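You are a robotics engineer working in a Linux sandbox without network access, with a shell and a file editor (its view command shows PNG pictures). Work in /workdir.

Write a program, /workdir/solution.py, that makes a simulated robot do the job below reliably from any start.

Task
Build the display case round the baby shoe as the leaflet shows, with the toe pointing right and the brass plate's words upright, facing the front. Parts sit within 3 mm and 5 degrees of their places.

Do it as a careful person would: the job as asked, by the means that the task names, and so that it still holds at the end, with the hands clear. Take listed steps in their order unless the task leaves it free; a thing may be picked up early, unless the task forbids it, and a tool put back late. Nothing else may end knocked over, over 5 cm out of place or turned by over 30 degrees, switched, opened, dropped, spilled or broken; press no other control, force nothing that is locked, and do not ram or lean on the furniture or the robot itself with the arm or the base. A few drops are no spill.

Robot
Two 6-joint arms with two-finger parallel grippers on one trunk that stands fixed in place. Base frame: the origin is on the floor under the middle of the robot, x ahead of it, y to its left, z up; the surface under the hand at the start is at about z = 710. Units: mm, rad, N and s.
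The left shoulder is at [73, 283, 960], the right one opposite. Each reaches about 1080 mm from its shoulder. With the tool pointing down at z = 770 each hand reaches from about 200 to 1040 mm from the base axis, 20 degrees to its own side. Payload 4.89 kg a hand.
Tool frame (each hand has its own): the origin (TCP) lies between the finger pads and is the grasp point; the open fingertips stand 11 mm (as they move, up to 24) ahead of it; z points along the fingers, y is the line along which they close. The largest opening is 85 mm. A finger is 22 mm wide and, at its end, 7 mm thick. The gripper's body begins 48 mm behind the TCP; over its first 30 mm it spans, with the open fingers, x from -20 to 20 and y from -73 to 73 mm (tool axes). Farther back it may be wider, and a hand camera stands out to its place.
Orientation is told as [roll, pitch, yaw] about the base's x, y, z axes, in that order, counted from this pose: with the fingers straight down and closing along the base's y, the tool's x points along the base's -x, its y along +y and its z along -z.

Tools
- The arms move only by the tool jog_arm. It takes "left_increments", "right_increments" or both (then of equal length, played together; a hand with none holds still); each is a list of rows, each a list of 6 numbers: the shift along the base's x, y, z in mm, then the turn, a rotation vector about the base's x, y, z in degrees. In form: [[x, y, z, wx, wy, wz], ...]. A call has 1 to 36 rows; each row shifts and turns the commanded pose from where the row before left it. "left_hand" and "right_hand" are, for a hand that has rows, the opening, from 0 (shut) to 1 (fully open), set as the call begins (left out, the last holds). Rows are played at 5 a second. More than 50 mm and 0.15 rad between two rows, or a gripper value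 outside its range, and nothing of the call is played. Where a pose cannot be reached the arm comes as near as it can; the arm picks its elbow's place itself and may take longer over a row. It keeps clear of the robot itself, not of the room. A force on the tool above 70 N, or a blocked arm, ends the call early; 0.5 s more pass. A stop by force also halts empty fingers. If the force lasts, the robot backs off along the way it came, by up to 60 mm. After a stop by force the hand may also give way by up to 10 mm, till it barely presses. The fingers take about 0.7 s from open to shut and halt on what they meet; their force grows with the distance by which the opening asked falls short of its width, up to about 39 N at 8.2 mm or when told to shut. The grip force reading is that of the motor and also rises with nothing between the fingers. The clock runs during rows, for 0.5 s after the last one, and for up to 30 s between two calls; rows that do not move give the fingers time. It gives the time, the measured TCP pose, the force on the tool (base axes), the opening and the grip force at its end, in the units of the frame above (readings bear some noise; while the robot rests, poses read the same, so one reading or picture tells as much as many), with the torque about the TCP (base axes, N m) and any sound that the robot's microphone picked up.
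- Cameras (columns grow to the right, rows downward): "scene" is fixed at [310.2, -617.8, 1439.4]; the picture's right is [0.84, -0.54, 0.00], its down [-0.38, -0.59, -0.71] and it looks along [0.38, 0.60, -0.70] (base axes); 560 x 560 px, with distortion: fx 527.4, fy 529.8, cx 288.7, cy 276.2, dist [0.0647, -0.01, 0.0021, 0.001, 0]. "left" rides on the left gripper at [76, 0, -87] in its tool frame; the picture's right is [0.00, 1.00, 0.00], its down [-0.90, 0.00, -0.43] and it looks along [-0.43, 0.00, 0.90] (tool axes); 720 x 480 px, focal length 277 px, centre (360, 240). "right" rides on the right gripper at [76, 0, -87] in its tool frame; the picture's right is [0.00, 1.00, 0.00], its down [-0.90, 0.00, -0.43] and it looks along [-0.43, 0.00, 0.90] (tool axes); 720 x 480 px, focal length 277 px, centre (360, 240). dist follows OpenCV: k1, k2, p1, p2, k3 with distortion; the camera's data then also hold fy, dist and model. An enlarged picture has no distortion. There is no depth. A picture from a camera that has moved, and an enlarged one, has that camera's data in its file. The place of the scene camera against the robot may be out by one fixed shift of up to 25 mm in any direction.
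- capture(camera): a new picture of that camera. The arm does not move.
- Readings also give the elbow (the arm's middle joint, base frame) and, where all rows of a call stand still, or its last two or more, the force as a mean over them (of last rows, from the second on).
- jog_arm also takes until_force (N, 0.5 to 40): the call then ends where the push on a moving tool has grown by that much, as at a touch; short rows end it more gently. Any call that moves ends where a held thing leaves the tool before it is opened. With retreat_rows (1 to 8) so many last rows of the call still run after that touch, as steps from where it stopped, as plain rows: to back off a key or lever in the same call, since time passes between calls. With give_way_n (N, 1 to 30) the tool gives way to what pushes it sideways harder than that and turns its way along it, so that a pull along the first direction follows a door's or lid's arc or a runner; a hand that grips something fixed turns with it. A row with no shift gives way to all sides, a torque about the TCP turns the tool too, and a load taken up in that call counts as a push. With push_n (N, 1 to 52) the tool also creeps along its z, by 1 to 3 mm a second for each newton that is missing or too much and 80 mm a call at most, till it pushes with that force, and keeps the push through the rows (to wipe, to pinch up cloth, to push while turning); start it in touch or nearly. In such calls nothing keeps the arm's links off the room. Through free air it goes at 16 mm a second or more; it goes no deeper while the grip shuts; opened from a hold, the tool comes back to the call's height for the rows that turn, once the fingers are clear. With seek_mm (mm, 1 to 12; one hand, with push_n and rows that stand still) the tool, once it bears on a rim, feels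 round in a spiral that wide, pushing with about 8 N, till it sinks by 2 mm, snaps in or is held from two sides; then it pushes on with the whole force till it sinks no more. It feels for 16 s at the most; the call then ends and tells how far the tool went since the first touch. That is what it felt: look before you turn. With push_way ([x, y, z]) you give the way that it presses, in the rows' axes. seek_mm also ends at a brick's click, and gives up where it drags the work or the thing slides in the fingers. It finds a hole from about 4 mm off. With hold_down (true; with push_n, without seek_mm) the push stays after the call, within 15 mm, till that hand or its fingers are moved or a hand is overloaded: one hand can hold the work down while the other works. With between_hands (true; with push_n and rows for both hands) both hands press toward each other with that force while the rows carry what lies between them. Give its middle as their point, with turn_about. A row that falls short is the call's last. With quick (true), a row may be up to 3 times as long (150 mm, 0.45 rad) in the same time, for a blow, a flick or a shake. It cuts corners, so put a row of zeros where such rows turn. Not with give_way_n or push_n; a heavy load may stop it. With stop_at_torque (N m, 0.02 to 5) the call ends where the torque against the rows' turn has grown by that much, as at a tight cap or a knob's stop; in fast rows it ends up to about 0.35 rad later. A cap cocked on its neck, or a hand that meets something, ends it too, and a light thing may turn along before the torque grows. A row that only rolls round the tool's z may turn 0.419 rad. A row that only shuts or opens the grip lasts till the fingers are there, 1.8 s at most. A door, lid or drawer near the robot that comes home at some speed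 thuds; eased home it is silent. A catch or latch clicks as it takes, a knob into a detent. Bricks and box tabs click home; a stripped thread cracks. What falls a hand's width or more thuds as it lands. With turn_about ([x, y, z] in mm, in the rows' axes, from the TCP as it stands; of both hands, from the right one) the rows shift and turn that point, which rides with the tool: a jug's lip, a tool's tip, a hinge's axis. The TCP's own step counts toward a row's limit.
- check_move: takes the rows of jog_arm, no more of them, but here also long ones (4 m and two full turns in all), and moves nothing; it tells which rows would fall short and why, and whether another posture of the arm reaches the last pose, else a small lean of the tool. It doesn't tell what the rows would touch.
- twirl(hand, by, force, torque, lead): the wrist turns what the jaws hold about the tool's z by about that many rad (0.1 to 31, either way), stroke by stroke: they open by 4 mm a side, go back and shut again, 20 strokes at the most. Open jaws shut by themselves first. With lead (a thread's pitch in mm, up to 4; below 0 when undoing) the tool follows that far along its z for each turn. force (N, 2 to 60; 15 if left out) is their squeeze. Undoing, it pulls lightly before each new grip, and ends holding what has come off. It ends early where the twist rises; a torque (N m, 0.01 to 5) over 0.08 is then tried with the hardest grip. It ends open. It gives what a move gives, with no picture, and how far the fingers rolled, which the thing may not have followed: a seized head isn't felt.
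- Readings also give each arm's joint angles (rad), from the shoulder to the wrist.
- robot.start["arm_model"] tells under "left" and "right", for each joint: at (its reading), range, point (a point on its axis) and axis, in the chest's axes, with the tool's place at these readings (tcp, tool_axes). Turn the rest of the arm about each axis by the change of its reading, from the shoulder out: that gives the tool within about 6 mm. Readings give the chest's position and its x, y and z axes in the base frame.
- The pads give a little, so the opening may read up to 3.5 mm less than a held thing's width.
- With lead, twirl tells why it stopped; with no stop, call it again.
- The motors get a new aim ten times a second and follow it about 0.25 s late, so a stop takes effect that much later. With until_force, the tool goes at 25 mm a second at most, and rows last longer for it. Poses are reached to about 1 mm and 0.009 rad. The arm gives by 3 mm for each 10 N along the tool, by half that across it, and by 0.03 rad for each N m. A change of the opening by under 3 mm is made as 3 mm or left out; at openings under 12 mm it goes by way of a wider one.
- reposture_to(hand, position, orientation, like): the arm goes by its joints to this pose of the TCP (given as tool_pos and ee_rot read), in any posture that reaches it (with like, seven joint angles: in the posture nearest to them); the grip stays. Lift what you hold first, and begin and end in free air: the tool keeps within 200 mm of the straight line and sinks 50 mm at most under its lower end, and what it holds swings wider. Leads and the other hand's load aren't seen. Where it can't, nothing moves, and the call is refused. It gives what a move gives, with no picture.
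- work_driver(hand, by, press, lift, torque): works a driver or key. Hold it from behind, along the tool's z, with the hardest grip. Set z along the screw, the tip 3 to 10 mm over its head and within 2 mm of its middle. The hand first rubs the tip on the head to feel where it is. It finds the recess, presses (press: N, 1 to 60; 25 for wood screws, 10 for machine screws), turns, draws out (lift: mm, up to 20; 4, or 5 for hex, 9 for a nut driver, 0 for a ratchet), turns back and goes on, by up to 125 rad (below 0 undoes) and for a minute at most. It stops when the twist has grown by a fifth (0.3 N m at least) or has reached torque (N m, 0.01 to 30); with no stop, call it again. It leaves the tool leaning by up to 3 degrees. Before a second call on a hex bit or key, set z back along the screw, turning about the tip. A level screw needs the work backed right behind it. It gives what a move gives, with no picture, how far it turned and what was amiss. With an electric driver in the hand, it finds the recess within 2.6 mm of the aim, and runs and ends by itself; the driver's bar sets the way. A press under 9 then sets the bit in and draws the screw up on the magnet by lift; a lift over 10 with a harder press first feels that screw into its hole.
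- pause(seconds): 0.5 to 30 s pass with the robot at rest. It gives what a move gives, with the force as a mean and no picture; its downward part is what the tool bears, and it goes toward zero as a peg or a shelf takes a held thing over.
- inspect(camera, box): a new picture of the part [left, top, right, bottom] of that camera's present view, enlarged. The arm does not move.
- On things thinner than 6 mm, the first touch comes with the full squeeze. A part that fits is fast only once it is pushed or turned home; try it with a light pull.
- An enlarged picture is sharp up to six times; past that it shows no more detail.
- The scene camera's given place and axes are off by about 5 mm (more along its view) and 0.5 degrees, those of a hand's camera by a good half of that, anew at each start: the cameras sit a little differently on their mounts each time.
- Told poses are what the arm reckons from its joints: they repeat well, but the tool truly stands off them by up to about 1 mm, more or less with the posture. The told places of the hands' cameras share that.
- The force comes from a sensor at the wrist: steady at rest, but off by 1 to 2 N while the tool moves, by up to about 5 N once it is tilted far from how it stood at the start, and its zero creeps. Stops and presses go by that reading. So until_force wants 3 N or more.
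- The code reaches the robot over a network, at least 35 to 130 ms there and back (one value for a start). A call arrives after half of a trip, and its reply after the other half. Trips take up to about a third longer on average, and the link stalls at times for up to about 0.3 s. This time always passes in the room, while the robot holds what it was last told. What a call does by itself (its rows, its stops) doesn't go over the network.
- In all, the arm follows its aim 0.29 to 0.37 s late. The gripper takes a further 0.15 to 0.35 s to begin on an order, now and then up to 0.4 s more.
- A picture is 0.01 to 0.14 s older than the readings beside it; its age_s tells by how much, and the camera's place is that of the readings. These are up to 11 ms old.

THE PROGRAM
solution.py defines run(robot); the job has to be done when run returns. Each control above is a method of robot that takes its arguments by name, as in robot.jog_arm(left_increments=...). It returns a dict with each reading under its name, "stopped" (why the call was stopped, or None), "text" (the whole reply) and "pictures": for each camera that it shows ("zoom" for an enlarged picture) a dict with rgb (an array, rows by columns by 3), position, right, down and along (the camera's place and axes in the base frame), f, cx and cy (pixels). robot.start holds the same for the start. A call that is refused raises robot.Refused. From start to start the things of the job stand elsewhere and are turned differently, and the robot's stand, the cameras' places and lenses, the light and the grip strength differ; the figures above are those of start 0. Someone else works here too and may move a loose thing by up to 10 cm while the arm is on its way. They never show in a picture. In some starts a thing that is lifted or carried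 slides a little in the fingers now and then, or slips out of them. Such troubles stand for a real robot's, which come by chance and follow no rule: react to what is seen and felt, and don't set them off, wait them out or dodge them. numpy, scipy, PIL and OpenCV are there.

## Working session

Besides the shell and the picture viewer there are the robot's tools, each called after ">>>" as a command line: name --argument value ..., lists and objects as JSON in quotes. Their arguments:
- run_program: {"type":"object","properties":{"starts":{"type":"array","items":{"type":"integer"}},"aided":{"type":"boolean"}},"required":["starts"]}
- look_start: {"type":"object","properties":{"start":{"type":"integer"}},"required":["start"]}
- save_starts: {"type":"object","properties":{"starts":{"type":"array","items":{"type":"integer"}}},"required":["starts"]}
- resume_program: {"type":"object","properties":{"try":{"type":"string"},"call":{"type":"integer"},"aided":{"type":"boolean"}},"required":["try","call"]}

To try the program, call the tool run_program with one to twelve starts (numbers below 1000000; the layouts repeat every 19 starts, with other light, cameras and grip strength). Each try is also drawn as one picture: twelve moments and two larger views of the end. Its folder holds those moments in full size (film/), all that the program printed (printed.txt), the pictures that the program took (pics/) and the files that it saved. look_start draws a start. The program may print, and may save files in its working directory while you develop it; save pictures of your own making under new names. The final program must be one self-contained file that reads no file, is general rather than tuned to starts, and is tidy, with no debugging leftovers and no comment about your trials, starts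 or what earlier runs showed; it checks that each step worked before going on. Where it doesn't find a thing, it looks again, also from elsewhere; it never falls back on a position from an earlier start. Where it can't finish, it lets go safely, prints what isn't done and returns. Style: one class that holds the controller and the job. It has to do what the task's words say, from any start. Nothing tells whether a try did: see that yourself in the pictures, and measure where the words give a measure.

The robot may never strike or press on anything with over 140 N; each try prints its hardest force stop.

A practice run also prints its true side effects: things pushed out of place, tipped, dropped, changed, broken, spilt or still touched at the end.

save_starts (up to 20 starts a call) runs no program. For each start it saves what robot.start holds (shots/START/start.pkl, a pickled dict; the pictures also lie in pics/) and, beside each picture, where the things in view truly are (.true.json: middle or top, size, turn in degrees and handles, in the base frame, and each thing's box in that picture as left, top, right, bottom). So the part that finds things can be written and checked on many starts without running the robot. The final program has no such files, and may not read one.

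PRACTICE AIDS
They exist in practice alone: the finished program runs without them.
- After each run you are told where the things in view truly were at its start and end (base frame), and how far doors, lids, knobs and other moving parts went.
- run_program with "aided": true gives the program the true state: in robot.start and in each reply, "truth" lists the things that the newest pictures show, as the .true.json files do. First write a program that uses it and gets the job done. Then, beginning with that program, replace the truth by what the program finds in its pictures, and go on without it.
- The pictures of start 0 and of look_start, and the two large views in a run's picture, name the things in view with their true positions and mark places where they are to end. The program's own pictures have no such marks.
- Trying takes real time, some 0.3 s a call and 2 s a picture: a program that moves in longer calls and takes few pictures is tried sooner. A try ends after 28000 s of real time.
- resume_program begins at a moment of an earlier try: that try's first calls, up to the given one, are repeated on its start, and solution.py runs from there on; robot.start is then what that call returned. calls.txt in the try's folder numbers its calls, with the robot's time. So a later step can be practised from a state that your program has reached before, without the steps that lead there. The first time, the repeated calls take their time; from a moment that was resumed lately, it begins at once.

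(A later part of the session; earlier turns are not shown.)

>>> run_program --starts '[336,337,338,339,340,341,342,343,344,345,346,347]'

```text
start 336: the program ran to its end; ended at 855 s after 421 calls; force stops 0; side effects: none; picture: runs/038_start336/film.png
truly, at the start (base frame, mm): stone plinth middle [832.0, -152.0, 727.0], turned -92.0 degrees; felt pad middle [706.0, 98.0, 727.0], turned -92.0 degrees; baby shoe middle [718.0, -377.0, 743.0], turned 115.0 degrees; corner post middle [781.0, 220.0, 768.0], turned -92.0 degrees; corner post middle [779.0, 160.0, 768.0], turned -92.0 degrees; corner post middle [777.0, 100.0, 768.0], turned -92.0 degrees; corner post middle [774.0, 40.0, 768.0], turned -92.0 degrees; back panel middle [943.0, 144.0, 767.0], turned -92.0 degrees; long pane middle [893.0, 146.0, 767.0], turned -92.0 degrees; short pane middle [845.0, 188.0, 767.0], turned -92.0 degrees; short pane middle [840.0, 68.0, 767.0], turned -92.0 degrees; case lid middle [859.0, -422.0, 741.0], turned -90.0 degrees; brass plate middle [664.0, -492.0, 734.0], turned -90.0 degrees; case lid board middle [779.0, -422.0, 722.0], turned -90.0 degrees; pane board middle [818.0, 129.0, 722.0], turned -92.0 degrees; black tin lid middle [888.0, 324.0, 727.0], turned -117.0 degrees
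truly, at the end (base frame, mm): stone plinth middle [712.0, -144.0, 727.0], turned -92.0 degrees; felt pad middle [719.0, -144.0, 743.0], turned -92.0 degrees; baby shoe middle [721.0, -145.0, 777.0], turned -93.0 degrees; corner post middle [674.0, -55.0, 784.0], turned -93.0 degrees; corner post middle [666.0, -230.0, 784.0], turned -93.0 degrees; corner post middle [774.0, -59.0, 784.0], turned -92.0 degrees; back panel middle [770.0, -147.0, 783.0], turned -92.0 degrees; long pane middle [670.0, -142.0, 783.0], turned -93.0 degrees; short pane middle [724.0, -57.0, 783.0], turned -2.0 degrees; short pane middle [717.0, -233.0, 783.0], turned -3.0 degrees; case lid middle [721.0, -144.0, 846.0], turned -93.0 degrees; brass plate middle [642.0, -141.0, 750.0], turned -92.0 degrees
truly, parts that move: right desk drawer slides from 0 (shut) to 260 (open) mm: 0 at the start, 0 to 0 on the way, 0 at the end; left desk drawer slides from 0 (shut) to 260 (open) mm: 0 at the start, 0 to 0 on the way, 0 at the end

start 337: the program ran to its end; ended at 1408 s after 704 calls; force stops 0; side effects: none; picture: runs/038_start337/film.png
truly, at the start (base frame, mm): stone plinth middle [785.0, 45.0, 727.0], turned -96.0 degrees; felt pad middle [610.0, 301.0, 727.0], turned -88.0 degrees; baby shoe middle [676.0, -177.0, 743.0], turned 117.0 degrees; corner post middle [675.0, 429.0, 768.0], turned -88.0 degrees; corner post middle [677.0, 369.0, 768.0], turned -88.0 degrees; corner post middle [679.0, 309.0, 768.0], turned -88.0 degrees; corner post middle [681.0, 249.0, 768.0], turned -88.0 degrees; back panel middle [843.0, 364.0, 767.0], turned -88.0 degrees; long pane middle [793.0, 363.0, 767.0], turned -88.0 degrees; short pane middle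 [741.0, 401.0, 767.0], turned -88.0 degrees; short pane middle [745.0, 281.0, 767.0], turned -88.0 degrees; case lid middle [818.0, -217.0, 741.0], turned -88.0 degrees; brass plate middle [625.0, -293.0, 734.0], turned -88.0 degrees; pane board middle [718.0, 340.0, 722.0], turned -88.0 degrees; black tin lid middle [778.0, 524.0, 727.0], turned -96.0 degrees; case lid board middle [738.0, -220.0, 722.0], turned -88.0 degrees
truly, at the end (base frame, mm): stone plinth middle [785.0, 45.0, 727.0], turned -96.0 degrees; felt pad middle [794.0, 43.0, 743.0], turned -96.0 degrees; baby shoe middle [793.0, 44.0, 777.0], turned -97.0 degrees; corner post middle [753.0, 137.0, 784.0], turned -96.0 degrees; corner post middle [734.0, -38.0, 784.0], turned -96.0 degrees; corner post middle [853.0, 126.0, 784.0], turned -96.0 degrees; corner post middle [833.0, -49.0, 784.0], turned -96.0 degrees; back panel middle [843.0, 38.0, 783.0], turned -96.0 degrees; long pane middle [744.0, 49.0, 783.0], turned -97.0 degrees; short pane middle [803.0, 131.0, 783.0], turned -6.0 degrees; short pane middle [784.0, -44.0, 783.0], turned -6.0 degrees; case lid middle [793.0, 43.0, 846.0], turned -96.0 degrees; brass plate middle [715.0, 53.0, 750.0], turned -96.0 degrees; black tin lid middle [778.0, 524.0, 727.0], turned -96.0 degrees
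truly, parts that move: right desk drawer slides from 0 (shut) to 260 (open) mm: 0 at the start, 0 to 0 on the way, 0 at the end; left desk drawer slides from 0 (shut) to 260 (open) mm: 0 at the start, 0 to 0 on the way, 0 at the end

start 338: the program ran to its end; ended at 808 s after 421 calls; force stops 0; side effects: none; picture: runs/038_start338/film.png
truly, at the start (base frame, mm): stone plinth middle [726.0, -130.0, 727.0], turned -97.0 degrees; felt pad middle [594.0, 144.0, 727.0], turned -95.0 degrees; baby shoe middle [572.0, -318.0, 743.0], turned 6.0 degrees; corner post middle [674.0, 262.0, 768.0], turned -95.0 degrees; corner post middle [669.0, 202.0, 768.0], turned -95.0 degrees; corner post middle [664.0, 143.0, 768.0], turned -95.0 degrees; corner post middle [659.0, 83.0, 768.0], turned -95.0 degrees; back panel middle [832.0, 178.0, 767.0], turned -95.0 degrees; long pane middle [783.0, 183.0, 767.0], turned -95.0 degrees; short pane middle [736.0, 227.0, 767.0], turned -95.0 degrees; short pane middle [726.0, 107.0, 767.0], turned -95.0 degrees; case lid middle [719.0, -393.0, 741.0], turned -90.0 degrees; brass plate middle [525.0, -464.0, 734.0], turned -90.0 degrees; case lid board middle [639.0, -394.0, 722.0], turned -90.0 degrees; pane board middle [706.0, 169.0, 722.0], turned -95.0 degrees; right desk drawer middle [610.0, -274.0, 615.0], slid to 0.0 (shut 0.0, open 260.0)
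truly, at the end (base frame, mm): stone plinth middle [726.0, -130.0, 727.0], turned -97.0 degrees; felt pad middle [734.0, -132.0, 743.0], turned -96.0 degrees; baby shoe middle [734.0, -132.0, 777.0], turned -96.0 degrees; corner post middle [694.0, -38.0, 784.0], turned -97.0 degrees; corner post middle [674.0, -213.0, 784.0], turned -96.0 degrees; corner post middle [794.0, -49.0, 784.0], turned -97.0 degrees; corner post middle [773.0, -224.0, 784.0], turned -96.0 degrees; back panel middle [784.0, -137.0, 783.0], turned -96.0 degrees; long pane middle [684.0, -126.0, 783.0], turned -97.0 degrees; short pane middle [744.0, -43.0, 783.0], turned -7.0 degrees; short pane middle [724.0, -218.0, 783.0], turned -7.0 degrees; case lid middle [734.0, -131.0, 845.0], turned -97.0 degrees; brass plate middle [656.0, -122.0, 750.0], turned -97.0 degrees; case lid board middle [639.0, -394.0, 722.0], turned -90.0 degrees
truly, parts that move: right desk drawer slides from 0 (shut) to 260 (open) mm: 0 at the start, 0 to 0 on the way, 0 at the end; left desk drawer slides from 0 (shut) to 260 (open) mm: 0 at the start, 0 to 0 on the way, 0 at the end

start 339: the program ran to its end; ended at 828 s after 421 calls; force stops 0; side effects: none; picture: runs/038_start339/film.png
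truly, at the start (base frame, mm): stone plinth middle [786.0, -151.0, 727.0], turned -98.0 degrees; felt pad middle [677.0, 114.0, 727.0], turned -97.0 degrees; baby shoe middle [645.0, -355.0, 743.0], turned -77.0 degrees; corner post middle [761.0, 230.0, 768.0], turned -97.0 degrees; corner post middle [754.0, 170.0, 768.0], turned -97.0 degrees; corner post middle [747.0, 111.0, 768.0], turned -97.0 degrees; corner post middle [740.0, 51.0, 768.0], turned -97.0 degrees; back panel middle [917.0, 141.0, 767.0], turned -97.0 degrees; long pane middle [867.0, 147.0, 767.0], turned -97.0 degrees; short pane middle [822.0, 192.0, 767.0], turned -97.0 degrees; short pane middle [808.0, 73.0, 767.0], turned -97.0 degrees; case lid middle [789.0, -430.0, 741.0], turned -92.0 degrees; brass plate middle [591.0, -493.0, 734.0], turned -92.0 degrees; case lid board middle [709.0, -427.0, 722.0], turned -92.0 degrees; right desk drawer middle [680.0, -304.0, 615.0], slid to 0.0 (shut 0.0, open 260.0); pane board middle [791.0, 136.0, 722.0], turned -97.0 degrees
truly, at the end (base frame, mm): stone plinth middle [724.0, -144.0, 727.0], turned -98.0 degrees; felt pad middle [732.0, -146.0, 743.0], turned -98.0 degrees; baby shoe middle [734.0, -145.0, 777.0], turned -99.0 degrees; corner post middle [696.0, -51.0, 784.0], turned -99.0 degrees; corner post middle [670.0, -225.0, 784.0], turned -98.0 degrees; corner post middle [794.0, -65.0, 784.0], turned -99.0 degrees; corner post middle [769.0, -240.0, 784.0], turned -98.0 degrees; back panel middle [781.0, -153.0, 783.0], turned -98.0 degrees; long pane middle [683.0, -138.0, 783.0], turned -98.0 degrees; short pane middle [745.0, -58.0, 783.0], turned -8.0 degrees; short pane middle [720.0, -233.0, 783.0], turned -8.0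 degrees; case lid middle [733.0, -145.0, 845.0], turned -99.0 degrees; brass plate middle [656.0, -133.0, 750.0], turned -99.0 degrees; case lid board middle [709.0, -427.0, 722.0], turned -92.0 degrees
truly, parts that move: right desk drawer slides from 0 (shut) to 260 (open) mm: 0 at the start, 0 to 0 on the way, 0 at the end; left desk drawer slides from 0 (shut) to 260 (open) mm: 0 at the start, 0 to 0 on the way, 0 at the end

start 340: the program ran to its end; ended at 1905 s after 914 calls; force stops 0; side effects: none; picture: runs/038_start340/film.png
truly, at the start (base frame, mm): stone plinth middle [742.0, -76.0, 727.0], turned -92.0 degrees; felt pad middle [606.0, 181.0, 727.0], turned -92.0 degrees; baby shoe middle [618.0, -260.0, 743.0], turned -166.0 degrees; corner post middle [680.0, 304.0, 768.0], turned -92.0 degrees; corner post middle [678.0, 244.0, 768.0], turned -92.0 degrees; corner post middle [676.0, 184.0, 768.0], turned -92.0 degrees; corner post middle [674.0, 124.0, 768.0], turned -92.0 degrees; back panel middle [843.0, 228.0, 767.0], turned -92.0 degrees; long pane middle [793.0, 230.0, 767.0], turned -92.0 degrees; short pane middle [744.0, 271.0, 767.0], turned -92.0 degrees; short pane middle [740.0, 151.0, 767.0], turned -92.0 degrees; case lid middle [768.0, -352.0, 741.0], turned -88.0 degrees; brass plate middle [575.0, -430.0, 734.0], turned -88.0 degrees; pane board middle [717.0, 212.0, 722.0], turned -92.0 degrees; case lid board middle [688.0, -355.0, 722.0], turned -88.0 degrees; right desk drawer middle [643.0, -235.0, 615.0], slid to 0.0 (shut 0.0, open 260.0)
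truly, at the end (base frame, mm): stone plinth middle [734.0, -50.0, 727.0], turned -95.0 degrees; felt pad middle [743.0, -50.0, 743.0], turned -95.0 degrees; baby shoe middle [748.0, -63.0, 777.0], turned -100.0 degrees; corner post middle [771.0, 26.0, 755.0], turned -139.0 degrees; corner post middle [685.0, -134.0, 784.0], turned -95.0 degrees; corner post middle [800.0, 38.0, 785.0], turned -95.0 degrees; corner post middle [700.0, 42.0, 784.0], turned -5.0 degrees; back panel middle [792.0, 229.0, 767.0], turned -92.0 degrees; long pane middle [692.0, -47.0, 783.0], turned -95.0 degrees; short pane middle [744.0, 271.0, 767.0], turned -92.0 degrees; short pane middle [740.0, 151.0, 767.0], turned -92.0 degrees; case lid middle [768.0, -352.0, 741.0], turned -88.0 degrees; brass plate middle [665.0, -43.0, 750.0], turned -95.0 degrees; pane board middle [717.0, 212.0, 722.0], turned -92.0 degrees; case lid board middle [688.0, -355.0, 722.0], turned -88.0 degrees; right desk drawer middle [643.0, -235.0, 615.0], slid to 0.0 (shut 0.0, open 260.0)
truly, parts that move: right desk drawer slides from 0 (shut) to 260 (open) mm: 0 at the start, 0 to 0 on the way, 0 at the end; left desk drawer slides from 0 (shut) to 260 (open) mm: 0 at the start, 0 to 0 on the way, 0 at the end
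ne 1868, in f
    if _t0[-1]-_t0[0]>CAP: raise TimeoutError('dev cap')
                           ^^^^^^^^^^^^^^^^^^^^^^^^^^^^^
TimeoutError: dev cap

start 341: the program ran to its end; ended at 1814 s after 846 calls; force stops 0; side effects: none; picture: runs/038_start341/film.png
truly, at the start (base frame, mm): stone plinth middle [803.0, -14.0, 727.0], turned -86.0 degrees; felt pad middle [659.0, 251.0, 727.0], turned -92.0 degrees; baby shoe middle [667.0, -233.0, 743.0], turned 165.0 degrees; corner post middle [734.0, 374.0, 768.0], turned -92.0 degrees; corner post middle [731.0, 314.0, 768.0], turned -92.0 degrees; corner post middle [729.0, 254.0, 768.0], turned -92.0 degrees; corner post middle [727.0, 194.0, 768.0], turned -92.0 degrees; back panel middle [896.0, 298.0, 767.0], turned -92.0 degrees; long pane middle [846.0, 300.0, 767.0], turned -92.0 degrees; short pane middle [797.0, 342.0, 767.0], turned -92.0 degrees; short pane middle [793.0, 222.0, 767.0], turned -92.0 degrees; case lid middle [815.0, -288.0, 741.0], turned -95.0 degrees; brass plate middle [615.0, -341.0, 734.0], turned -95.0 degrees; pane board middle [770.0, 282.0, 722.0], turned -92.0 degrees; black tin lid middle [859.0, 488.0, 727.0], turned -96.0 degrees; black polish tin middle [859.0, 488.0, 719.0], turned -96.0 degrees
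truly, at the end (base frame, mm): stone plinth middle [803.0, -14.0, 727.0], turned -86.0 degrees; felt pad middle [811.0, -14.0, 743.0], turned -86.0 degrees; baby shoe middle [811.0, -13.0, 777.0], turned -86.0 degrees; corner post middle [749.0, 71.0, 785.0], turned -86.0 degrees; corner post middle [761.0, -105.0, 785.0], turned -86.0 degrees; corner post middle [801.0, 76.0, 773.0], turned -86.0 degrees; corner post middle [866.0, -97.0, 784.0], turned -87.0 degrees; back panel middle [927.0, 299.0, 728.0], turned -92.0 degrees; long pane middle [755.0, -17.0, 783.0], turned -86.0 degrees; short pane middle [798.0, 340.0, 767.0], turned 88.0 degrees; short pane middle [791.0, 221.0, 768.0], turned 88.0 degrees; case lid middle [815.0, -288.0, 741.0], turned -95.0 degrees; brass plate middle [733.0, -19.0, 750.0], turned -87.0 degrees; pane board middle [770.0, 283.0, 722.0], turned -92.0 degrees; sticker middle [1005.0, 84.0, 710.0], turned -83.0 degrees; right desk drawer middle [696.0, -165.0, 615.0], slid to 0.0 (shut 0.0, open 260.0)
truly, parts that move: right desk drawer slides from 0 (shut) to 260 (open) mm: 0 at the start, 0 to 0 on the way, 0 at the end; left desk drawer slides from 0 (shut) to 260 (open) mm: 0 at the start, 0 to 0 on the way, 0 at the end
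ne 1868, in f
    if _t0[-1]-_t0[0]>CAP: raise TimeoutError('dev cap')
                           ^^^^^^^^^^^^^^^^^^^^^^^^^^^^^
TimeoutError: dev cap

start 342: the program ran to its end; ended at 1959 s after 870 calls; force stops 0; side effects: none; picture: runs/038_start342/film.png
truly, at the start (base frame, mm): stone plinth middle [769.0, 0.0, 727.0], turned -89.0 degrees; felt pad middle [586.0, 251.0, 727.0], turned -89.0 degrees; baby shoe middle [595.0, -200.0, 743.0], turned 103.0 degrees; corner post middle [654.0, 377.0, 768.0], turned -89.0 degrees; corner post middle [655.0, 317.0, 768.0], turned -89.0 degrees; corner post middle [656.0, 257.0, 768.0], turned -89.0 degrees; corner post middle [657.0, 197.0, 768.0], turned -89.0 degrees; back panel middle [820.0, 309.0, 767.0], turned -89.0 degrees; long pane middle [770.0, 309.0, 767.0], turned -89.0 degrees; short pane middle [719.0, 348.0, 767.0], turned -89.0 degrees; short pane middle [721.0, 228.0, 767.0], turned -89.0 degrees; case lid middle [762.0, -262.0, 741.0], turned -80.0 degrees; brass plate middle [581.0, -363.0, 734.0], turned -80.0 degrees; case lid board middle [683.0, -275.0, 722.0], turned -80.0 degrees; pane board middle [695.0, 287.0, 722.0], turned -89.0 degrees; display case leaflet middle [1003.0, -157.0, 843.0], turned -90.0 degrees
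truly, at the end (base frame, mm): stone plinth middle [769.0, 0.0, 727.0], turned -89.0 degrees; felt pad middle [778.0, 1.0, 743.0], turned -89.0 degrees; baby shoe middle [778.0, 1.0, 777.0], turned -90.0 degrees; corner post middle [726.0, 87.0, 784.0], turned -89.0 degrees; corner post middle [728.0, -89.0, 784.0], turned -89.0 degrees; corner post middle [827.0, 88.0, 784.0], turned -89.0 degrees; corner post middle [828.0, -88.0, 784.0], turned -89.0 degrees; back panel middle [827.0, 0.0, 783.0], turned -90.0 degrees; long pane middle [727.0, -1.0, 783.0], turned -90.0 degrees; short pane middle [776.0, 88.0, 783.0], turned 0.0 degrees; short pane middle [778.0, -88.0, 783.0], turned 0.0 degrees; case lid middle [762.0, -262.0, 741.0], turned -80.0 degrees; brass plate middle [700.0, 0.0, 750.0], turned -90.0 degrees; case lid board middle [683.0, -275.0, 722.0], turned -80.0 degrees; display case leaflet middle [1003.0, -157.0, 843.0], turned -90.0 degrees; bar of soap middle [745.0, 618.0, 734.0], turned -95.0 degrees
truly, parts that move: right desk drawer slides from 0 (shut) to 260 (open) mm: 0 at the start, 0 to 0 on the way, 0 at the end; left desk drawer slides from 0 (shut) to 260 (open) mm: 0 at the start, 0 to 0 on the way, 0 at the end
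ne 1868, in f
    if _t0[-1]-_t0[0]>CAP: raise TimeoutError('dev cap')
                           ^^^^^^^^^^^^^^^^^^^^^^^^^^^^^
TimeoutError: dev cap

start 343: the program ran to its end; ended at 1999 s after 922 calls; force stops 0; side effects: none; picture: runs/038_start343/film.png
truly, at the start (base frame, mm): stone plinth middle [906.0, 45.0, 727.0], turned -94.0 degrees; felt pad middle [717.0, 284.0, 727.0], turned -84.0 degrees; baby shoe middle [789.0, -157.0, 743.0], turned 26.0 degrees; corner post middle [774.0, 416.0, 768.0], turned -84.0 degrees; corner post middle [780.0, 356.0, 768.0], turned -84.0 degrees; corner post middle [786.0, 297.0, 768.0], turned -84.0 degrees; corner post middle [793.0, 237.0, 768.0], turned -84.0 degrees; back panel middle [945.0, 364.0, 767.0], turned -84.0 degrees; long pane middle [896.0, 359.0, 767.0], turned -84.0 degrees; short pane middle [842.0, 393.0, 767.0], turned -84.0 degrees; short pane middle [854.0, 274.0, 767.0], turned -84.0 degrees; case lid middle [940.0, -225.0, 741.0], turned -85.0 degrees; brass plate middle [752.0, -311.0, 734.0], turned -85.0 degrees; case lid board middle [861.0, -232.0, 722.0], turned -85.0 degrees; right desk drawer middle [812.0, -123.0, 615.0], slid to 0.0 (shut 0.0, open 260.0)
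truly, at the end (base frame, mm): stone plinth middle [804.0, 52.0, 727.0], turned -94.0 degrees; felt pad middle [812.0, 51.0, 743.0], turned -94.0 degrees; baby shoe middle [812.0, 51.0, 777.0], turned -94.0 degrees; corner post middle [768.0, 143.0, 784.0], turned 86.0 degrees; corner post middle [756.0, -33.0, 784.0], turned -94.0 degrees; corner post middle [868.0, 136.0, 784.0], turned -94.0 degrees; corner post middle [856.0, -40.0, 784.0], turned -94.0 degrees; back panel middle [862.0, 48.0, 783.0], turned -94.0 degrees; long pane middle [762.0, 55.0, 783.0], turned -94.0 degrees; short pane middle [818.0, 140.0, 783.0], turned -4.0 degrees; short pane middle [806.0, -37.0, 783.0], turned -4.0 degrees; case lid middle [812.0, 52.0, 845.0], turned -94.0 degrees; brass plate middle [734.0, 57.0, 750.0], turned -94.0 degrees
truly, parts that move: right desk drawer slides from 0 (shut) to 260 (open) mm: 0 at the start, 0 to 0 on the way, 0 at the end; left desk drawer slides from 0 (shut) to 260 (open) mm: 0 at the start, 0 to 0 on the way, 0 at the end

start 344: the program ran to its end; ended at 790 s after 393 calls; force stops 0; side effects: none; picture: runs/038_start344/film.png
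truly, at the start (base frame, mm): stone plinth middle [747.0, -111.0, 727.0], turned -97.0 degrees; felt pad middle [573.0, 152.0, 727.0], turned -89.0 degrees; baby shoe middle [639.0, -362.0, 743.0], turned -67.0 degrees; corner post middle [641.0, 277.0, 768.0], turned -89.0 degrees; corner post middle [642.0, 217.0, 768.0], turned -89.0 degrees; corner post middle [643.0, 157.0, 768.0], turned -89.0 degrees; corner post middle [643.0, 97.0, 768.0], turned -89.0 degrees; back panel middle [807.0, 209.0, 767.0], turned -89.0 degrees; long pane middle [757.0, 209.0, 767.0], turned -89.0 degrees; short pane middle [707.0, 248.0, 767.0], turned -89.0 degrees; short pane middle [708.0, 128.0, 767.0], turned -89.0 degrees; case lid middle [769.0, -371.0, 741.0], turned -89.0 degrees; brass plate middle [575.0, -443.0, 734.0], turned -89.0 degrees; black tin lid middle [781.0, 402.0, 727.0], turned -93.0 degrees; black polish tin middle [781.0, 402.0, 719.0], turned -93.0 degrees; case lid board middle [689.0, -372.0, 722.0], turned -89.0 degrees
truly, at the end (base frame, mm): stone plinth middle [747.0, -111.0, 727.0], turned -97.0 degrees; felt pad middle [755.0, -112.0, 743.0], turned -97.0 degrees; baby shoe middle [756.0, -112.0, 777.0], turned -97.0 degrees; corner post middle [716.0, -19.0, 784.0], turned -98.0 degrees; corner post middle [695.0, -193.0, 784.0], turned -96.0 degrees; corner post middle [816.0, -31.0, 784.0], turned -97.0 degrees; corner post middle [794.0, -206.0, 784.0], turned -97.0 degrees; back panel middle [805.0, -119.0, 783.0], turned -97.0 degrees; long pane middle [706.0, -106.0, 783.0], turned -97.0 degrees; short pane middle [766.0, -25.0, 783.0], turned -7.0 degrees; short pane middle [744.0, -199.0, 783.0], turned -8.0 degrees; case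 lid middle [755.0, -112.0, 846.0], turned -97.0 degrees; brass plate middle [678.0, -102.0, 750.0], turned -97.0 degrees; case lid board middle [689.0, -372.0, 722.0], turned -89.0 degrees; bar of soap middle [775.0, 529.0, 734.0], turned -82.0 degrees
truly, parts that move: right desk drawer slides from 0 (shut) to 260 (open) mm: 0 at the start, 0 to 0 on the way, 0 at the end; left desk drawer slides from 0 (shut) to 260 (open) mm: 0 at the start, 0 to 0 on the way, 0 at the end

start 345: the program ran to its end; ended at 919 s after 467 calls; force stops 0; side effects: none; picture: runs/038_start345/film.png
truly, at the start (base frame, mm): stone plinth middle [828.0, -59.0, 727.0], turned -92.0 degrees; felt pad middle [703.0, 191.0, 727.0], turned -92.0 degrees; baby shoe middle [701.0, -241.0, 743.0], turned -161.0 degrees; corner post middle [778.0, 313.0, 768.0], turned -92.0 degrees; corner post middle [776.0, 254.0, 768.0], turned -92.0 degrees; corner post middle [773.0, 194.0, 768.0], turned -92.0 degrees; corner post middle [771.0, 134.0, 768.0], turned -92.0 degrees; back panel middle [940.0, 237.0, 767.0], turned -92.0 degrees; long pane middle [890.0, 239.0, 767.0], turned -92.0 degrees; short pane middle [842.0, 281.0, 767.0], turned -92.0 degrees; short pane middle [837.0, 161.0, 767.0], turned -92.0 degrees; case lid middle [855.0, -336.0, 741.0], turned -94.0 degrees; brass plate middle [656.0, -393.0, 734.0], turned -94.0 degrees; pane board middle [815.0, 222.0, 722.0], turned -92.0 degrees; left desk drawer middle [758.0, 274.0, 615.0], slid to 0.0 (shut 0.0, open 260.0); case lid board middle [775.0, -331.0, 722.0], turned -94.0 degrees
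truly, at the end (base frame, mm): stone plinth middle [787.0, -56.0, 727.0], turned -93.0 degrees; felt pad middle [795.0, -57.0, 743.0], turned 87.0 degrees; baby shoe middle [795.0, -56.0, 777.0], turned -92.0 degrees; corner post middle [750.0, 34.0, 784.0], turned -94.0 degrees; corner post middle [741.0, -142.0, 784.0], turned -93.0 degrees; corner post middle [850.0, 29.0, 784.0], turned -93.0 degrees; corner post middle [841.0, -146.0, 784.0], turned -93.0 degrees; back panel middle [845.0, -59.0, 783.0], turned -93.0 degrees; long pane middle [745.0, -54.0, 783.0], turned -93.0 degrees; short pane middle [800.0, 32.0, 783.0], turned -3.0 degrees; short pane middle [791.0, -145.0, 783.0], turned -2.0 degrees; case lid middle [795.0, -56.0, 845.0], turned -93.0 degrees; brass plate middle [717.0, -52.0, 750.0], turned -93.0 degrees
truly, parts that move: left desk drawer slides from 0 (shut) to 260 (open) mm: 0 at the start, 0 to 0 on the way, 0 at the end; right desk drawer slides from 0 (shut) to 260 (open) mm: 0 at the start, 0 to 0 on the way, 0 at the end

start 346: the program ran to its end; ended at 1227 s after 622 calls; force stops 0; side effects: none; picture: runs/038_start346/film.png
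truly, at the start (base frame, mm): stone plinth middle [756.0, -40.0, 727.0], turned -88.0 degrees; felt pad middle [601.0, 213.0, 727.0], turned -88.0 degrees; baby shoe middle [635.0, -277.0, 743.0], turned -2.0 degrees; corner post middle [668.0, 340.0, 768.0], turned -88.0 degrees; corner post middle [669.0, 280.0, 768.0], turned -88.0 degrees; corner post middle [671.0, 220.0, 768.0], turned -88.0 degrees; corner post middle [673.0, 160.0, 768.0], turned -88.0 degrees; back panel middle [835.0, 275.0, 767.0], turned -88.0 degrees; long pane middle [785.0, 273.0, 767.0], turned -88.0 degrees; short pane middle [734.0, 312.0, 767.0], turned -88.0 degrees; short pane middle [737.0, 192.0, 767.0], turned -88.0 degrees; case lid middle [789.0, -294.0, 741.0], turned -83.0 degrees; brass plate middle [604.0, -388.0, 734.0], turned -83.0 degrees; black tin lid middle [779.0, 455.0, 727.0], turned -61.0 degrees; pane board middle [710.0, 251.0, 722.0], turned -88.0 degrees; black polish tin middle [779.0, 455.0, 719.0], turned -61.0 degrees
truly, at the end (base frame, mm): stone plinth middle [756.0, -40.0, 727.0], turned -88.0 degrees; felt pad middle [763.0, -40.0, 743.0], turned -88.0 degrees; baby shoe middle [764.0, -41.0, 777.0], turned -88.0 degrees; corner post middle [711.0, 46.0, 784.0], turned -88.0 degrees; corner post middle [717.0, -130.0, 784.0], turned -88.0 degrees; corner post middle [811.0, 50.0, 784.0], turned -88.0 degrees; corner post middle [817.0, -127.0, 784.0], turned -88.0 degrees; back panel middle [814.0, -39.0, 783.0], turned -88.0 degrees; long pane middle [714.0, -42.0, 783.0], turned -88.0 degrees; short pane middle [761.0, 48.0, 783.0], turned 2.0 degrees; short pane middle [767.0, -128.0, 783.0], turned 2.0 degrees; case lid middle [764.0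, -41.0, 846.0], turned -88.0 degrees; brass plate middle [685.0, -43.0, 750.0], turned -88.0 degrees
truly, parts that move: right desk drawer slides from 0 (shut) to 260 (open) mm: 0 at the start, 0 to 0 on the way, 0 at the end; left desk drawer slides from 0 (shut) to 260 (open) mm: 0 at the start, 0 to 0 on the way, 0 at the end

start 347: the program ran to its end; ended at 810 s after 410 calls; force stops 0; side effects: none; picture: runs/038_start347/film.png
truly, at the start (base frame, mm): stone plinth middle [817.0, -20.0, 727.0], turned -85.0 degrees; felt pad middle [668.0, 240.0, 727.0], turned -92.0 degrees; baby shoe middle [705.0, -254.0, 743.0], turned -66.0 degrees; corner post middle [742.0, 363.0, 768.0], turned -92.0 degrees; corner post middle [740.0, 303.0, 768.0], turned -92.0 degrees; corner post middle [738.0, 243.0, 768.0], turned -92.0 degrees; corner post middle [736.0, 183.0, 768.0], turned -92.0 degrees; back panel middle [905.0, 287.0, 767.0], turned -92.0 degrees; long pane middle [855.0, 289.0, 767.0], turned -92.0 degrees; short pane middle [806.0, 331.0, 767.0], turned -92.0 degrees; short pane middle [802.0, 211.0, 767.0], turned -92.0 degrees; case lid middle [834.0, -291.0, 741.0], turned -90.0 degrees; brass plate middle [639.0, -361.0, 734.0], turned -90.0 degrees; case lid board middle [754.0, -291.0, 722.0], turned -90.0 degrees; right desk drawer middle [706.0, -176.0, 615.0], slid to 0.0 (shut 0.0, open 260.0); pane board middle [779.0, 271.0, 722.0], turned -92.0 degrees
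truly, at the end (base frame, mm): stone plinth middle [804.0, -20.0, 727.0], turned -85.0 degrees; felt pad middle [812.0, -20.0, 743.0], turned -85.0 degrees; baby shoe middle [814.0, -19.0, 777.0], turned -85.0 degrees; corner post middle [755.0, 64.0, 784.0], turned -86.0 degrees; corner post middle [770.0, -112.0, 784.0], turned -85.0 degrees; corner post middle [855.0, 72.0, 784.0], turned -85.0 degrees; corner post middle [870.0, -104.0, 784.0], turned -85.0 degrees; back panel middle [862.0, -16.0, 783.0], turned -85.0 degrees; long pane middle [762.0, -24.0, 783.0], turned -85.0 degrees; short pane middle [806.0, 68.0, 783.0], turned 5.0 degrees; short pane middle [820.0, -108.0, 783.0], turned 5.0 degrees; case lid middle [813.0, -20.0, 845.0], turned -85.0 degrees; brass plate middle [735.0, -26.0, 750.0], turned -85.0 degrees
truly, parts that move: right desk drawer slides from 0 (shut) to 260 (open) mm: 0 at the start, 0 to 0 on the way, 0 at the end; left desk drawer slides from 0 (shut) to 260 (open) mm: 0 at the start, 0 to 0 on the way, 0 at the end
```

```bash
cd /workdir; grep "^!!" runs/038_*/log.txt | sed 's/runs.038_start//; s/.log.txt//' | cut -c1-100
```

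```text
337:!! c54 the felt pad is not where it should be
337:!! c157 the way of the felt pad was cut short
337:!! c517 the plinth is not where it should be
337:!! c584 the way of the left pane was cut short
340:!! c109 the way of the baby shoe was cut short
340:!! c376 the place of the long pane is not in order
340:!! c561 the way of the front left post was cut short
340:!! c608 the plinth is not where it should be
340:!! c734 the place of the back panel is not in order
340:!! c914 dev cap
341:!! c355 the left pane has slid too far in the fingers
341:!! c358 the way of the left pane was cut short
341:!! c505 the place of the left pane is not in order
341:!! c838 the back left post is not where it should be
341:!! c846 dev cap
342:!! c59 the way of the felt pad was cut short
342:!! c237 the way of the back left post was cut short
342:!! c723 the felt pad is nowhere to be seen
342:!! c870 dev cap
343:!! c70 the way of the felt pad was cut short
343:!! c128 the felt pad is not where it should be
343:!! c185 the way of the felt pad was cut short
343:!! c319 the way of the felt pad was cut short
343:!! c505 the way of the front left post was cut short
343:!! c562 the front left post has something in the fingers' way
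345:!! c67 the felt pad is not where it should be
346:!! c332 the right pane has slid too far in the fingers
346:!! c546 the way of the lid was cut short
```

```bash
cd /workdir; f=runs/038_start341/log.txt; n=$(grep -n "^!! c355" $f | cut -d: -f1); sed -n "$((n-62)),$((n+12))p" $f | cut -c1-165
```

```text
    c294 t=566 l d=[0. 0. 0.] at [858.7 25.4 831.5 | y-86.2 t25.2] F [0.2, -0.6, -0.5] w 16.7 left_hand=0.20 
> check left back panel c296
  #87 ok  plinth s=0.98 n=586 p=0.96 [810.7 -12.8 734.7 | y3.8 t0.1] [-0.1 -0.2  0.9  0.1  0.   0. ]
  #88 ok  back panel s=0.99 n=162 p=0.87 [860.9 -10.1 734.2 | y3.8 t0.1] [-0.2 -0.9 -0.4  0.  -0.1  0. ]
< check back panel [ 0.2  -0.6  -0.41  0.01 -0.15 -0.02]
> install right pane c299
    c301 t=578 l d=[0. 0. 0.] at [793.6 231.7 893.0 | y-92.5 t25.2] F [0.6, -0.8, -0.5] w 16.7 left_hand=0.20 
  #89 ok  right pane s=0.97 n=165 p=0.50 [793.5 221.9 718.1 | y-2.1 t0.1] [-0.8  0.3 -0.   0.   0.4  0. ]
    c303 t=581 l d=[  0.42   0.29 -37.69] at [794.1 231.4 855.0 | y-92.0 t24.8] F [0.8, -0.7, -0.3] w 16.7 
  #90 ok  right pane s=0.99 n=143 p=0.50 [793.7 222.8 718.2 | y-2.2 t0.1] [ 0.1  1.   0.1 -0.1  0.  -0.2]
    c305 t=582 l d=[0.11 1.67 0.41] at [794.2 233.1 856.1 | y-91.8 t24.9] F [0.5, -0.5, -0.3] w 16.7 
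    c306 t=586 l d=[ -0.03  -0.03 -40.69] at [794.5 233.0 815.5 | y-92.1 t25.2] F [0.7, -0.3, 0.3] w 16.7 
    c307 t=588 l d=[0. 0. 0.] at [794.5 233.0 815.5 | y-92.6 t25.2] F [0.8, -0.4, 0.2] w 2.7 left_hand=0.00 
    c308 t=590 l d=[ 0.  0. 18.] at [794.6 233.0 832.9 | y-92.7 t25.2] F [0.4, -0.1, -1.2] w 2.7 
    c310 t=598 l d=[  0.34  -0.13 -10.11] at [806.4 -101.9 951.9 | y3.4 t25.4] F [-1.1, -0.5, 0.8] w 2.7 
> line_up c310
  #91 ok  plinth s=0.92 n=500 p=0.77 [810.1 -12.7 734.3 | y3.8 t0.1] [-0.7  0.1 -0.4  0.  -0.  -0. ]
  guides r s=1.00 n=284 [-0.64  0.03 -0.03  0.2 ]
  #92 ok  plinth s=0.93 n=381 p=0.92 [810.7 -12.8 734.1 | y3.8 t0.1] [ 0.6 -0.1 -0.2 -0.  -0.1  0. ]
  guides l s=0.94 n=215 [-0.31 -0.34 -0.    0.13]
  #93 ok  right pane s=0.94 n=381 p=0.50 [817.4 -100.9 854.4 | y93.2 t0.3] [-0.2 -0.7 -0.2 -0.   0.1 -0.7]
> insert c316
    c317 t=610 l d=[ -4.53  -0.2  -15.53] at [802.1 -101.6 936.0 | y4.4 t28.5] F [-1.7, -0.5, 0.6] w 2.7 
  hover miss [ 0.24  0.17 -0.39]
    c318 t=613 l d=[ 0.   0.  -6.5] at [802.0 -101.5 929.9 | y4.4 t28.5] F [-1.5, -0.8, 1.2] w 2.7 
    c319 t=615 l d=[-2.79 -0.19 -0.  ] at [799.2 -102.2 929.6 | y4.4 t28.5] F [-1.6, -0.8, 1.2] w 2.7 
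    c320 t=617 l d=[ 0.  0. -6.] at [799.4 -102.4 923.9 | y4.4 t28.5] F [-1.8, -0.7, 1.3] w 2.7 
    c321 t=619 l d=[ 6.69  0.66 -3.33] at [805.6 -101.1 920.1 | y4.3 t25.3] F [-1.7, -0.8, 1.1] w 2.7 
    c322 t=622 l d=[  0.   0. -10.] at [806.0 -100.9 910.4 | y4.3 t25.3] F [-0.8, -0.7, 1.0] w 2.7 
    c323 t=627 l d=[  0.     0.   -64.84] at [806.0 -101.5 846.2 | y4.3 t25.3] F [-1.4, -0.7, 1.1] w 2.7 
    c324 t=633 l d=[  0.     0.   -18.14] at [805.9 -101.6 831.5 | y4.3 t25.3] F [-1.1, -0.7, 2.2] w 2.7 STOP row 25 (left hand): touch
< insert True [-0.07  0.03 -0.06]
    c325 t=635 l d=[0. 0. 0.] at [805.9 -101.6 831.6 | y4.3 t25.3] F [-1.3, -0.8, 1.2] w 16.7 left_hand=0.20 
> check left right pane c327
  #94 ok  plinth s=0.96 n=510 p=0.84 [810.6 -13.1 734.4 | y3.7 t0.1] [-0.1 -0.3  0.3  0.   0.  -0.1]
  #95 ok  right pane s=0.97 n=107 p=0.50 [816.4 -100.2 733.8 | y94.2 t0.2] [ 1.   0.2 -0.5  0.  -0.1  0.3]
< check right pane [ 0.72 -0.09 -0.51  0.   -0.14  0.47]
> install left pane c330
    c332 t=648 l d=[0. 0. 0.] at [797.8 351.0 891.8 | y-91.6 t24.6] F [0.9, -0.7, -0.6] w 16.7 left_hand=0.20 
  #96 ok  left pane s=0.97 n=145 p=0.50 [797.6 342.9 718.2 | y-2.3 t0.2] [-0.4  0.9  0.  -0.2  0.1 -0.5]
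    c334 t=651 l d=[  0.59   2.   -36.38] at [798.3 353.8 856.6 | y-92.4 t25.0] F [0.6, 0.0, -0.8] w 16.7 
  #97 ok  left pane s=1.00 n=180 p=0.50 [797.7 342.9 718.3 | y-2.4 t0.2] [ 0.1 -0.   0.1 -0.1  0.  -0.1]
    c336 t=652 l d=[ 0.27 -0.65 -1.14] at [799.0 353.2 854.8 | y-92.4 t25.0] F [0.7, -0.5, -0.5] w 16.7 
    c337 t=656 l d=[ -0.55  -0.05 -39.34] at [798.8 353.4 815.7 | y-92.4 t25.0] F [0.8, -0.1, -0.4] w 16.7 
    c338 t=658 l d=[0. 0. 0.] at [798.8 353.4 815.8 | y-92.4 t25.0] F [0.5, -0.1, -0.3] w 2.7 left_hand=0.00 
    c339 t=660 l d=[ 0.  0. 18.] at [798.9 353.2 833.4 | y-92.4 t25.0] F [0.7, -0.3, -1.0] w 2.7 
    c341 t=667 l d=[  0.02  -0.07 -11.18] at [794.2 73.7 951.8 | y3.4 t25.3] F [-1.0, -0.7, 0.7] w 2.7 
> line_up c341
  #98 ok  plinth s=0.91 n=185 p=0.80 [810.0 -13.0 734.2 | y3.7 t0.1] [-0.6  0.2 -0.2  0.  -0.  -0. ]
  guides r s=0.91 n=268 [-0.25  0.16 -0.02  0.19]
  #99 ok  plinth s=0.97 n=381 p=0.83 [810.5 -12.8 734.1 | y3.8 t0.1] [ 0.6  0.1 -0.1 -0.  -0.   0.1]
  guides l s=0.96 n=227 [ 0.09 -0.29 -0.01  0.07]
  #100 ok  left pane s=0.96 n=400 p=0.50 [805.9 74.8 836.6 | y93.4 t0.2] [  0.1  -0.2 -17.6   0.3   0.   -0.3]
    c348 t=679 l d=[-0.85  0.49 11.6 ] at [793.8 74.0 963.6 | y4.0 t24.9] F [-1.0, -0.4, 0.1] w 2.7 
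    c349 t=680 l d=[ 0.49  0.28 -0.33] at [793.8 74.1 963.4 | y4.0 t24.9] F [-1.0, -0.3, 0.2] w 2.7 
  #101 ok  plinth s=0.91 n=202 p=0.77 [810.0 -12.6 733.9 | y3.7 t0.1] [-0.6  0.2 -0.2  0.  -0.  -0.1]
  guides r s=0.94 n=260 [-0.2  -0.25 -0.01  0.09]
  #102 ok  plinth s=0.96 n=377 p=0.80 [810.6 -12.9 733.9 | y3.8 t0.1] [ 0.6 -0.3  0.  -0.   0.   0.1]
  guides l s=0.96 n=239 [ 0.   -0.35  0.    0.06]
  #103 ok  left pane s=0.95 n=399 p=0.50 [805.1 75.0 847.7 | y93.8 t0.2] [-0.  -0.  -0.2 -0.2  0.  -0.1]
! line_up: the left pane has slid too far in the fingers
! install: the left pane has slid too far in the fingers
!! c355 the left pane has slid too far in the fingers
> empty_hand c355
    c356 t=692 l d=[0. 0. 0.] at [794.4 74.3 963.1 | y4.0 t24.9] F [-1.2, 0.0, 0.0] w 2.7 left_hand=0.00 
> set_down c356
    c357 t=694 l d=[ 0.  0. 18.] at [794.3 74.3 980.8 | y4.0 t24.9] F [-1.3, 0.0, -0.1] w 2.7 
    c358 t=697 l d=[  3.27 278.89   0.  ] at [796.0 248.3 981.2 | y-55.6 t25.4] F [-0.9, -0.8, -0.1] w 0.0 STOP row 10 (left hand): the held thing left the tool
    SOUND ['heard: thud']
! set_down: the way of the left pane was cut short
! empty_hand: the way of the left pane was cut short
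!! c358 the way of the left pane was cut short
> empty_hand c358
    c359 t=698 l d=[0. 0. 0.] at [796.0 248.3 980.9 | y-55.5 t25.3] F [-0.6, -0.6, -0.2] w 0.0 left_hand=0.00 
    c360 t=700 l d=[0. 0. 0.] at [796.0 248.3 980.9 | y-55.5 t25.3] F [-0.6, -0.7, -0.1] w 16.7 left_hand=0.20 
```

```bash
cd /workdir; f=runs/038_start346/log.txt; n=$(grep -n "^!! c332" $f | cut -d: -f1); sed -n "$((n-12)),$((n+26))p" $f | cut -c1-150; echo ====; f=runs/038_start337/log.txt; n=$(grep -n "^!! c584" $f | cut -d: -f1); sed -n "$((n-8)),$((n+6))p" $f | cut -c1-165;  n=$(grep -n "^!! c517" $f | cut -d: -f1); sed -n "$((n-9)),$((n+6))p" $f | cut -c1-165
```

```text
    c322 t=632 l d=[  0.07  -0.23 -39.08] at [736.8 202.4 815.9 | y-88.5 t24.9] F [0.8, 0.9, -0.4] w 16.8 
    c323 t=635 l d=[0. 0. 0.] at [736.8 202.4 815.9 | y-88.5 t24.9] F [-0.1, 0.3, 0.0] w 2.8 left_hand=0.00 
    c324 t=637 l d=[ 0.  0. 18.] at [736.9 202.5 833.5 | y-88.5 t24.9] F [0.6, 0.5, -1.2] w 2.8 
    c326 t=645 l d=[  0.11   0.14 -10.64] at [757.1 -128.8 952.1 | y1.8 t24.9] F [-0.8, -0.1, -0.7] w 2.8 
> line_up c326
  #93 ok  plinth s=0.92 n=442 p=0.74 [764.1 -40.7 734.8 | y1.9 t0.0] [ 0.3 -0.6  0.5  0.   0.  -0.2]
  guides r s=0.94 n=285 [-0.64  0.18 -0.03  0.15]
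  #94 ok  plinth s=0.85 n=426 p=0.53 [763.5 -39.7 734.0 | y2.1 t0.1] [-0.5  1.  -0.8  0.  -0.   0.2]
  guides l s=0.89 n=232 [-0.3  -0.05 -0.    0.11]
  #95 ok  right pane s=0.71 n=374 p=0.50 [747.4 -128.8 859.6 | y92.1 t0.8] [ 0.8 19.9  5.2  0.9 -0.3  0.1]
! line_up: the right pane has slid too far in the fingers
! install: the right pane has slid too far in the fingers
!! c332 the right pane has slid too far in the fingers
> empty_hand c332
    c333 t=657 l d=[0. 0. 0.] at [757.1 -128.7 952.1 | y1.8 t24.9] F [-0.4, 0.2, -0.6] w 2.8 left_hand=0.00 
> set_down c333
    c334 t=659 l d=[ 0.  0. 18.] at [757.3 -128.9 970.5 | y1.8 t24.9] F [-0.8, 0.5, -1.3] w 2.8 
    c336 t=670 l d=[   0.56   -1.03 -114.52] at [736.7 185.0 855.2 | y-88.2 t25.8] F [0.4, 0.5, -0.3] w 2.8 
> measure_askew c336
mea    hone s=0.687 n=319 p=0.50 [737.2 191.8 768.3 | y1.7 t0.7]
mea    hone s=0.712 n=330 p=0.50 [737.3 192.0 760.5 | y1.8 t0.5]
    c341 t=681 l d=[ 0.26 -0.53 -3.  ] at [736.9 185.0 852.1 | y-88.2 t25.8] F [0.1, 0.1, -1.1] w 2.8 
    c343 t=684 l d=[ 0.36 -0.63 -3.7 ] at [737.4 184.1 852.3 | y-88.2 t25.8] F [0.4, 0.8, -1.4] w 2.8 
    c345 t=687 l d=[-0.44  0.17 -4.2 ] at [736.5 183.9 852.6 | y-88.2 t25.8] F [0.7, 0.0, -0.6] w 2.8 
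  hover miss [-0.46 -0.37  0.3 ]
    c346 t=690 l d=[  0.     0.   -62.02] at [736.8 183.5 836.0 | y-88.2 t25.8] F [0.2, 0.1, 0.9] w 2.8 STOP row 14 (left hand): touch
    c348 t=694 l d=[-0.24 -0.06 -3.  ] at [736.4 184.2 840.9 | y-88.2 t25.8] F [0.2, 0.3, -0.7] w 2.8 
  hover miss [ 0.34 -0.04  0.8 ]
    c349 t=696 l d=[  0.     0.   -50.32] at [736.8 184.1 835.8 | y-88.2 t25.8] F [0.8, 0.3, 0.2] w 2.8 STOP row 7 (left hand): touch
    c351 t=699 l d=[ 1.15  0.1  -3.  ] at [737.6 184.7 841.2 | y-88.2 t25.8] F [-0.3, 0.5, -0.8] w 2.8 
    c353 t=702 l d=[ 0.55 -0.4  -4.3 ] at [738.0 183.7 840.6 | y-88.2 t25.8] F [0.1, 0.3, -0.6] w 2.8 
    c355 t=705 l d=[-0.05  0.4  -4.3 ] at [738.3 183.9 840.6 | y-88.3 t25.7] F [-0.3, 0.4, -0.4] w 2.8 
  hover miss [ 0.78 -0.21  0.32]
    c356 t=707 l d=[  0.     0.   -50.04] at [738.7 184.1 835.7 | y-88.4 t25.7] F [0.7, 0.5, 0.6] w 2.8 STOP row 7 (left hand): touch
    c358 t=710 l d=[-2.92 -0.29 -2.98] at [735.4 184.1 841.2 | y-88.7 t25.8] F [1.3, -0.1, -0.7] w 2.8 
  hover miss [ 0.4  -0.02  0.57]
    c359 t=712 l d=[  0.     0.   -50.63] at [735.6 184.1 835.9 | y-88.7 t25.8] F [0.6, 0.1, 0.6] w 2.8 STOP row 7 (left hand): touch
    c361 t=715 l d=[ 3.07  0.33 -3.  ] at [738.2 184.9 840.5 | y-88.6 t25.9] F [-0.1, 0.1, -0.3] w 2.8 
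    c363 t=718 l d=[ 0.73 -0.57 -3.6 ] at [738.8 183.9 841.6 | y-88.6 t25.9] F [0.2, 0.4, -0.7] w 2.8 
====
    c578 t=1172 l d=[ -0.08  -1.46 -37.72] at [739.6 411.7 854.5 | y-87.3 t24.9] F [1.8, -0.7, 0.1] w 16.5 
  #150 ok  left pane s=0.99 n=205 p=0.50 [740.2 402.6 717.6 | y2.5 t0.1] [-0.3  1.4  0.  -0.2  0.2 -0. ]
    c580 t=1174 l d=[0.44 1.24 0.25] at [740.2 412.4 854.8 | y-87.3 t24.9] F [1.2, -0.5, 0.1] w 16.5 
    c581 t=1177 l d=[ -0.25   0.53 -40.05] at [740.5 412.8 814.2 | y-87.3 t24.9] F [1.0, -0.5, -0.6] w 16.5 
    c582 t=1179 l d=[0. 0. 0.] at [740.3 412.7 814.2 | y-87.4 t24.5] F [0.3, -1.0, -0.1] w 2.6 left_hand=0.00 
    c583 t=1181 l d=[ 0.  0. 18.] at [741.0 412.1 832.2 | y-87.4 t24.5] F [0.9, -0.1, -0.8] w 2.6 
    c584 t=1183 l d=[  50.49 -279.64  129.  ] at [751.5 356.0 851.1 | y-70.7 t24.4] F [1.0, -0.4, -0.1] w 0.0 STOP row 5 (left hand): the held thing left the tool
! install: the way of the left pane was cut short
!! c584 the way of the left pane was cut short
> empty_hand c584
    c585 t=1184 l d=[0. 0. 0.] at [751.4 356.0 851.0 | y-70.8 t24.5] F [1.2, -0.4, 0.4] w 0.0 left_hand=0.00 
    c586 t=1186 l d=[0. 0. 0.] at [751.4 356.0 851.0 | y-70.8 t24.5] F [0.9, -0.1, 0.4] w 16.8 left_hand=0.20 
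> find left pane c588
> locate left pane c588
    c590 t=1194 l d=[0. 0. 0.] at [771.7 408.9 976.6 | y-99.9 t19.8] F [1.0, -0.5, 0.2] w 85.1 left_hand=1.00 
    c510 t=1015 l d=[ 0.  0. 18.] at [740.0 412.8 831.5 | y-87.9 t25.2] F [1.4, -0.4, -0.9] w 2.6 
    c512 t=1022 l d=[ -0.43   0.51 -11.31] at [791.0 133.6 948.8 | y-6.6 t25.4] F [-0.4, -2.3, -0.6] w 2.6 
> line_up c512
  #140 ok  plinth s=0.94 n=144 p=0.85 [793.4 44.3 734.1 | y-6.3 t0.2] [ 1.4 -0.2  0.6  0.  -0.  -0. ]
  guides r s=0.96 n=265 [ 0.43 -0.25 -0.04  0.03]
  #141 BAD plinth s=0.87 n=432 p=0.24 [791.6 44.3 733.3 | y-6.2 t0.1] [-1.9 -0.2 -0.9 -0.   0.   0.1]
  guides l s=0.87 n=432 [-0.12  1.9  -0.91  0.06]
! line_up: the plinth is not where it should be
! install: the plinth is not where it should be
!! c517 the plinth is not where it should be
> empty_hand c517
    c518 t=1032 l d=[0. 0. 0.] at [791.0 133.3 948.7 | y-6.6 t25.4] F [-0.2, -1.9, -1.0] w 2.6 left_hand=0.00 
> set_down c518
    c519 t=1034 l d=[ 0.  0. 18.] at [791.1 133.2 967.0 | y-6.6 t25.4] F [-0.7, -2.0, -1.2] w 2.6 
    c521 t=1044 l d=[  -0.61   -0.05 -109.03] at [739.6 412.2 857.5 | y-88.3 t25.0] F [0.8, -0.6, 0.5] w 2.6 
> measure_askew c521
```

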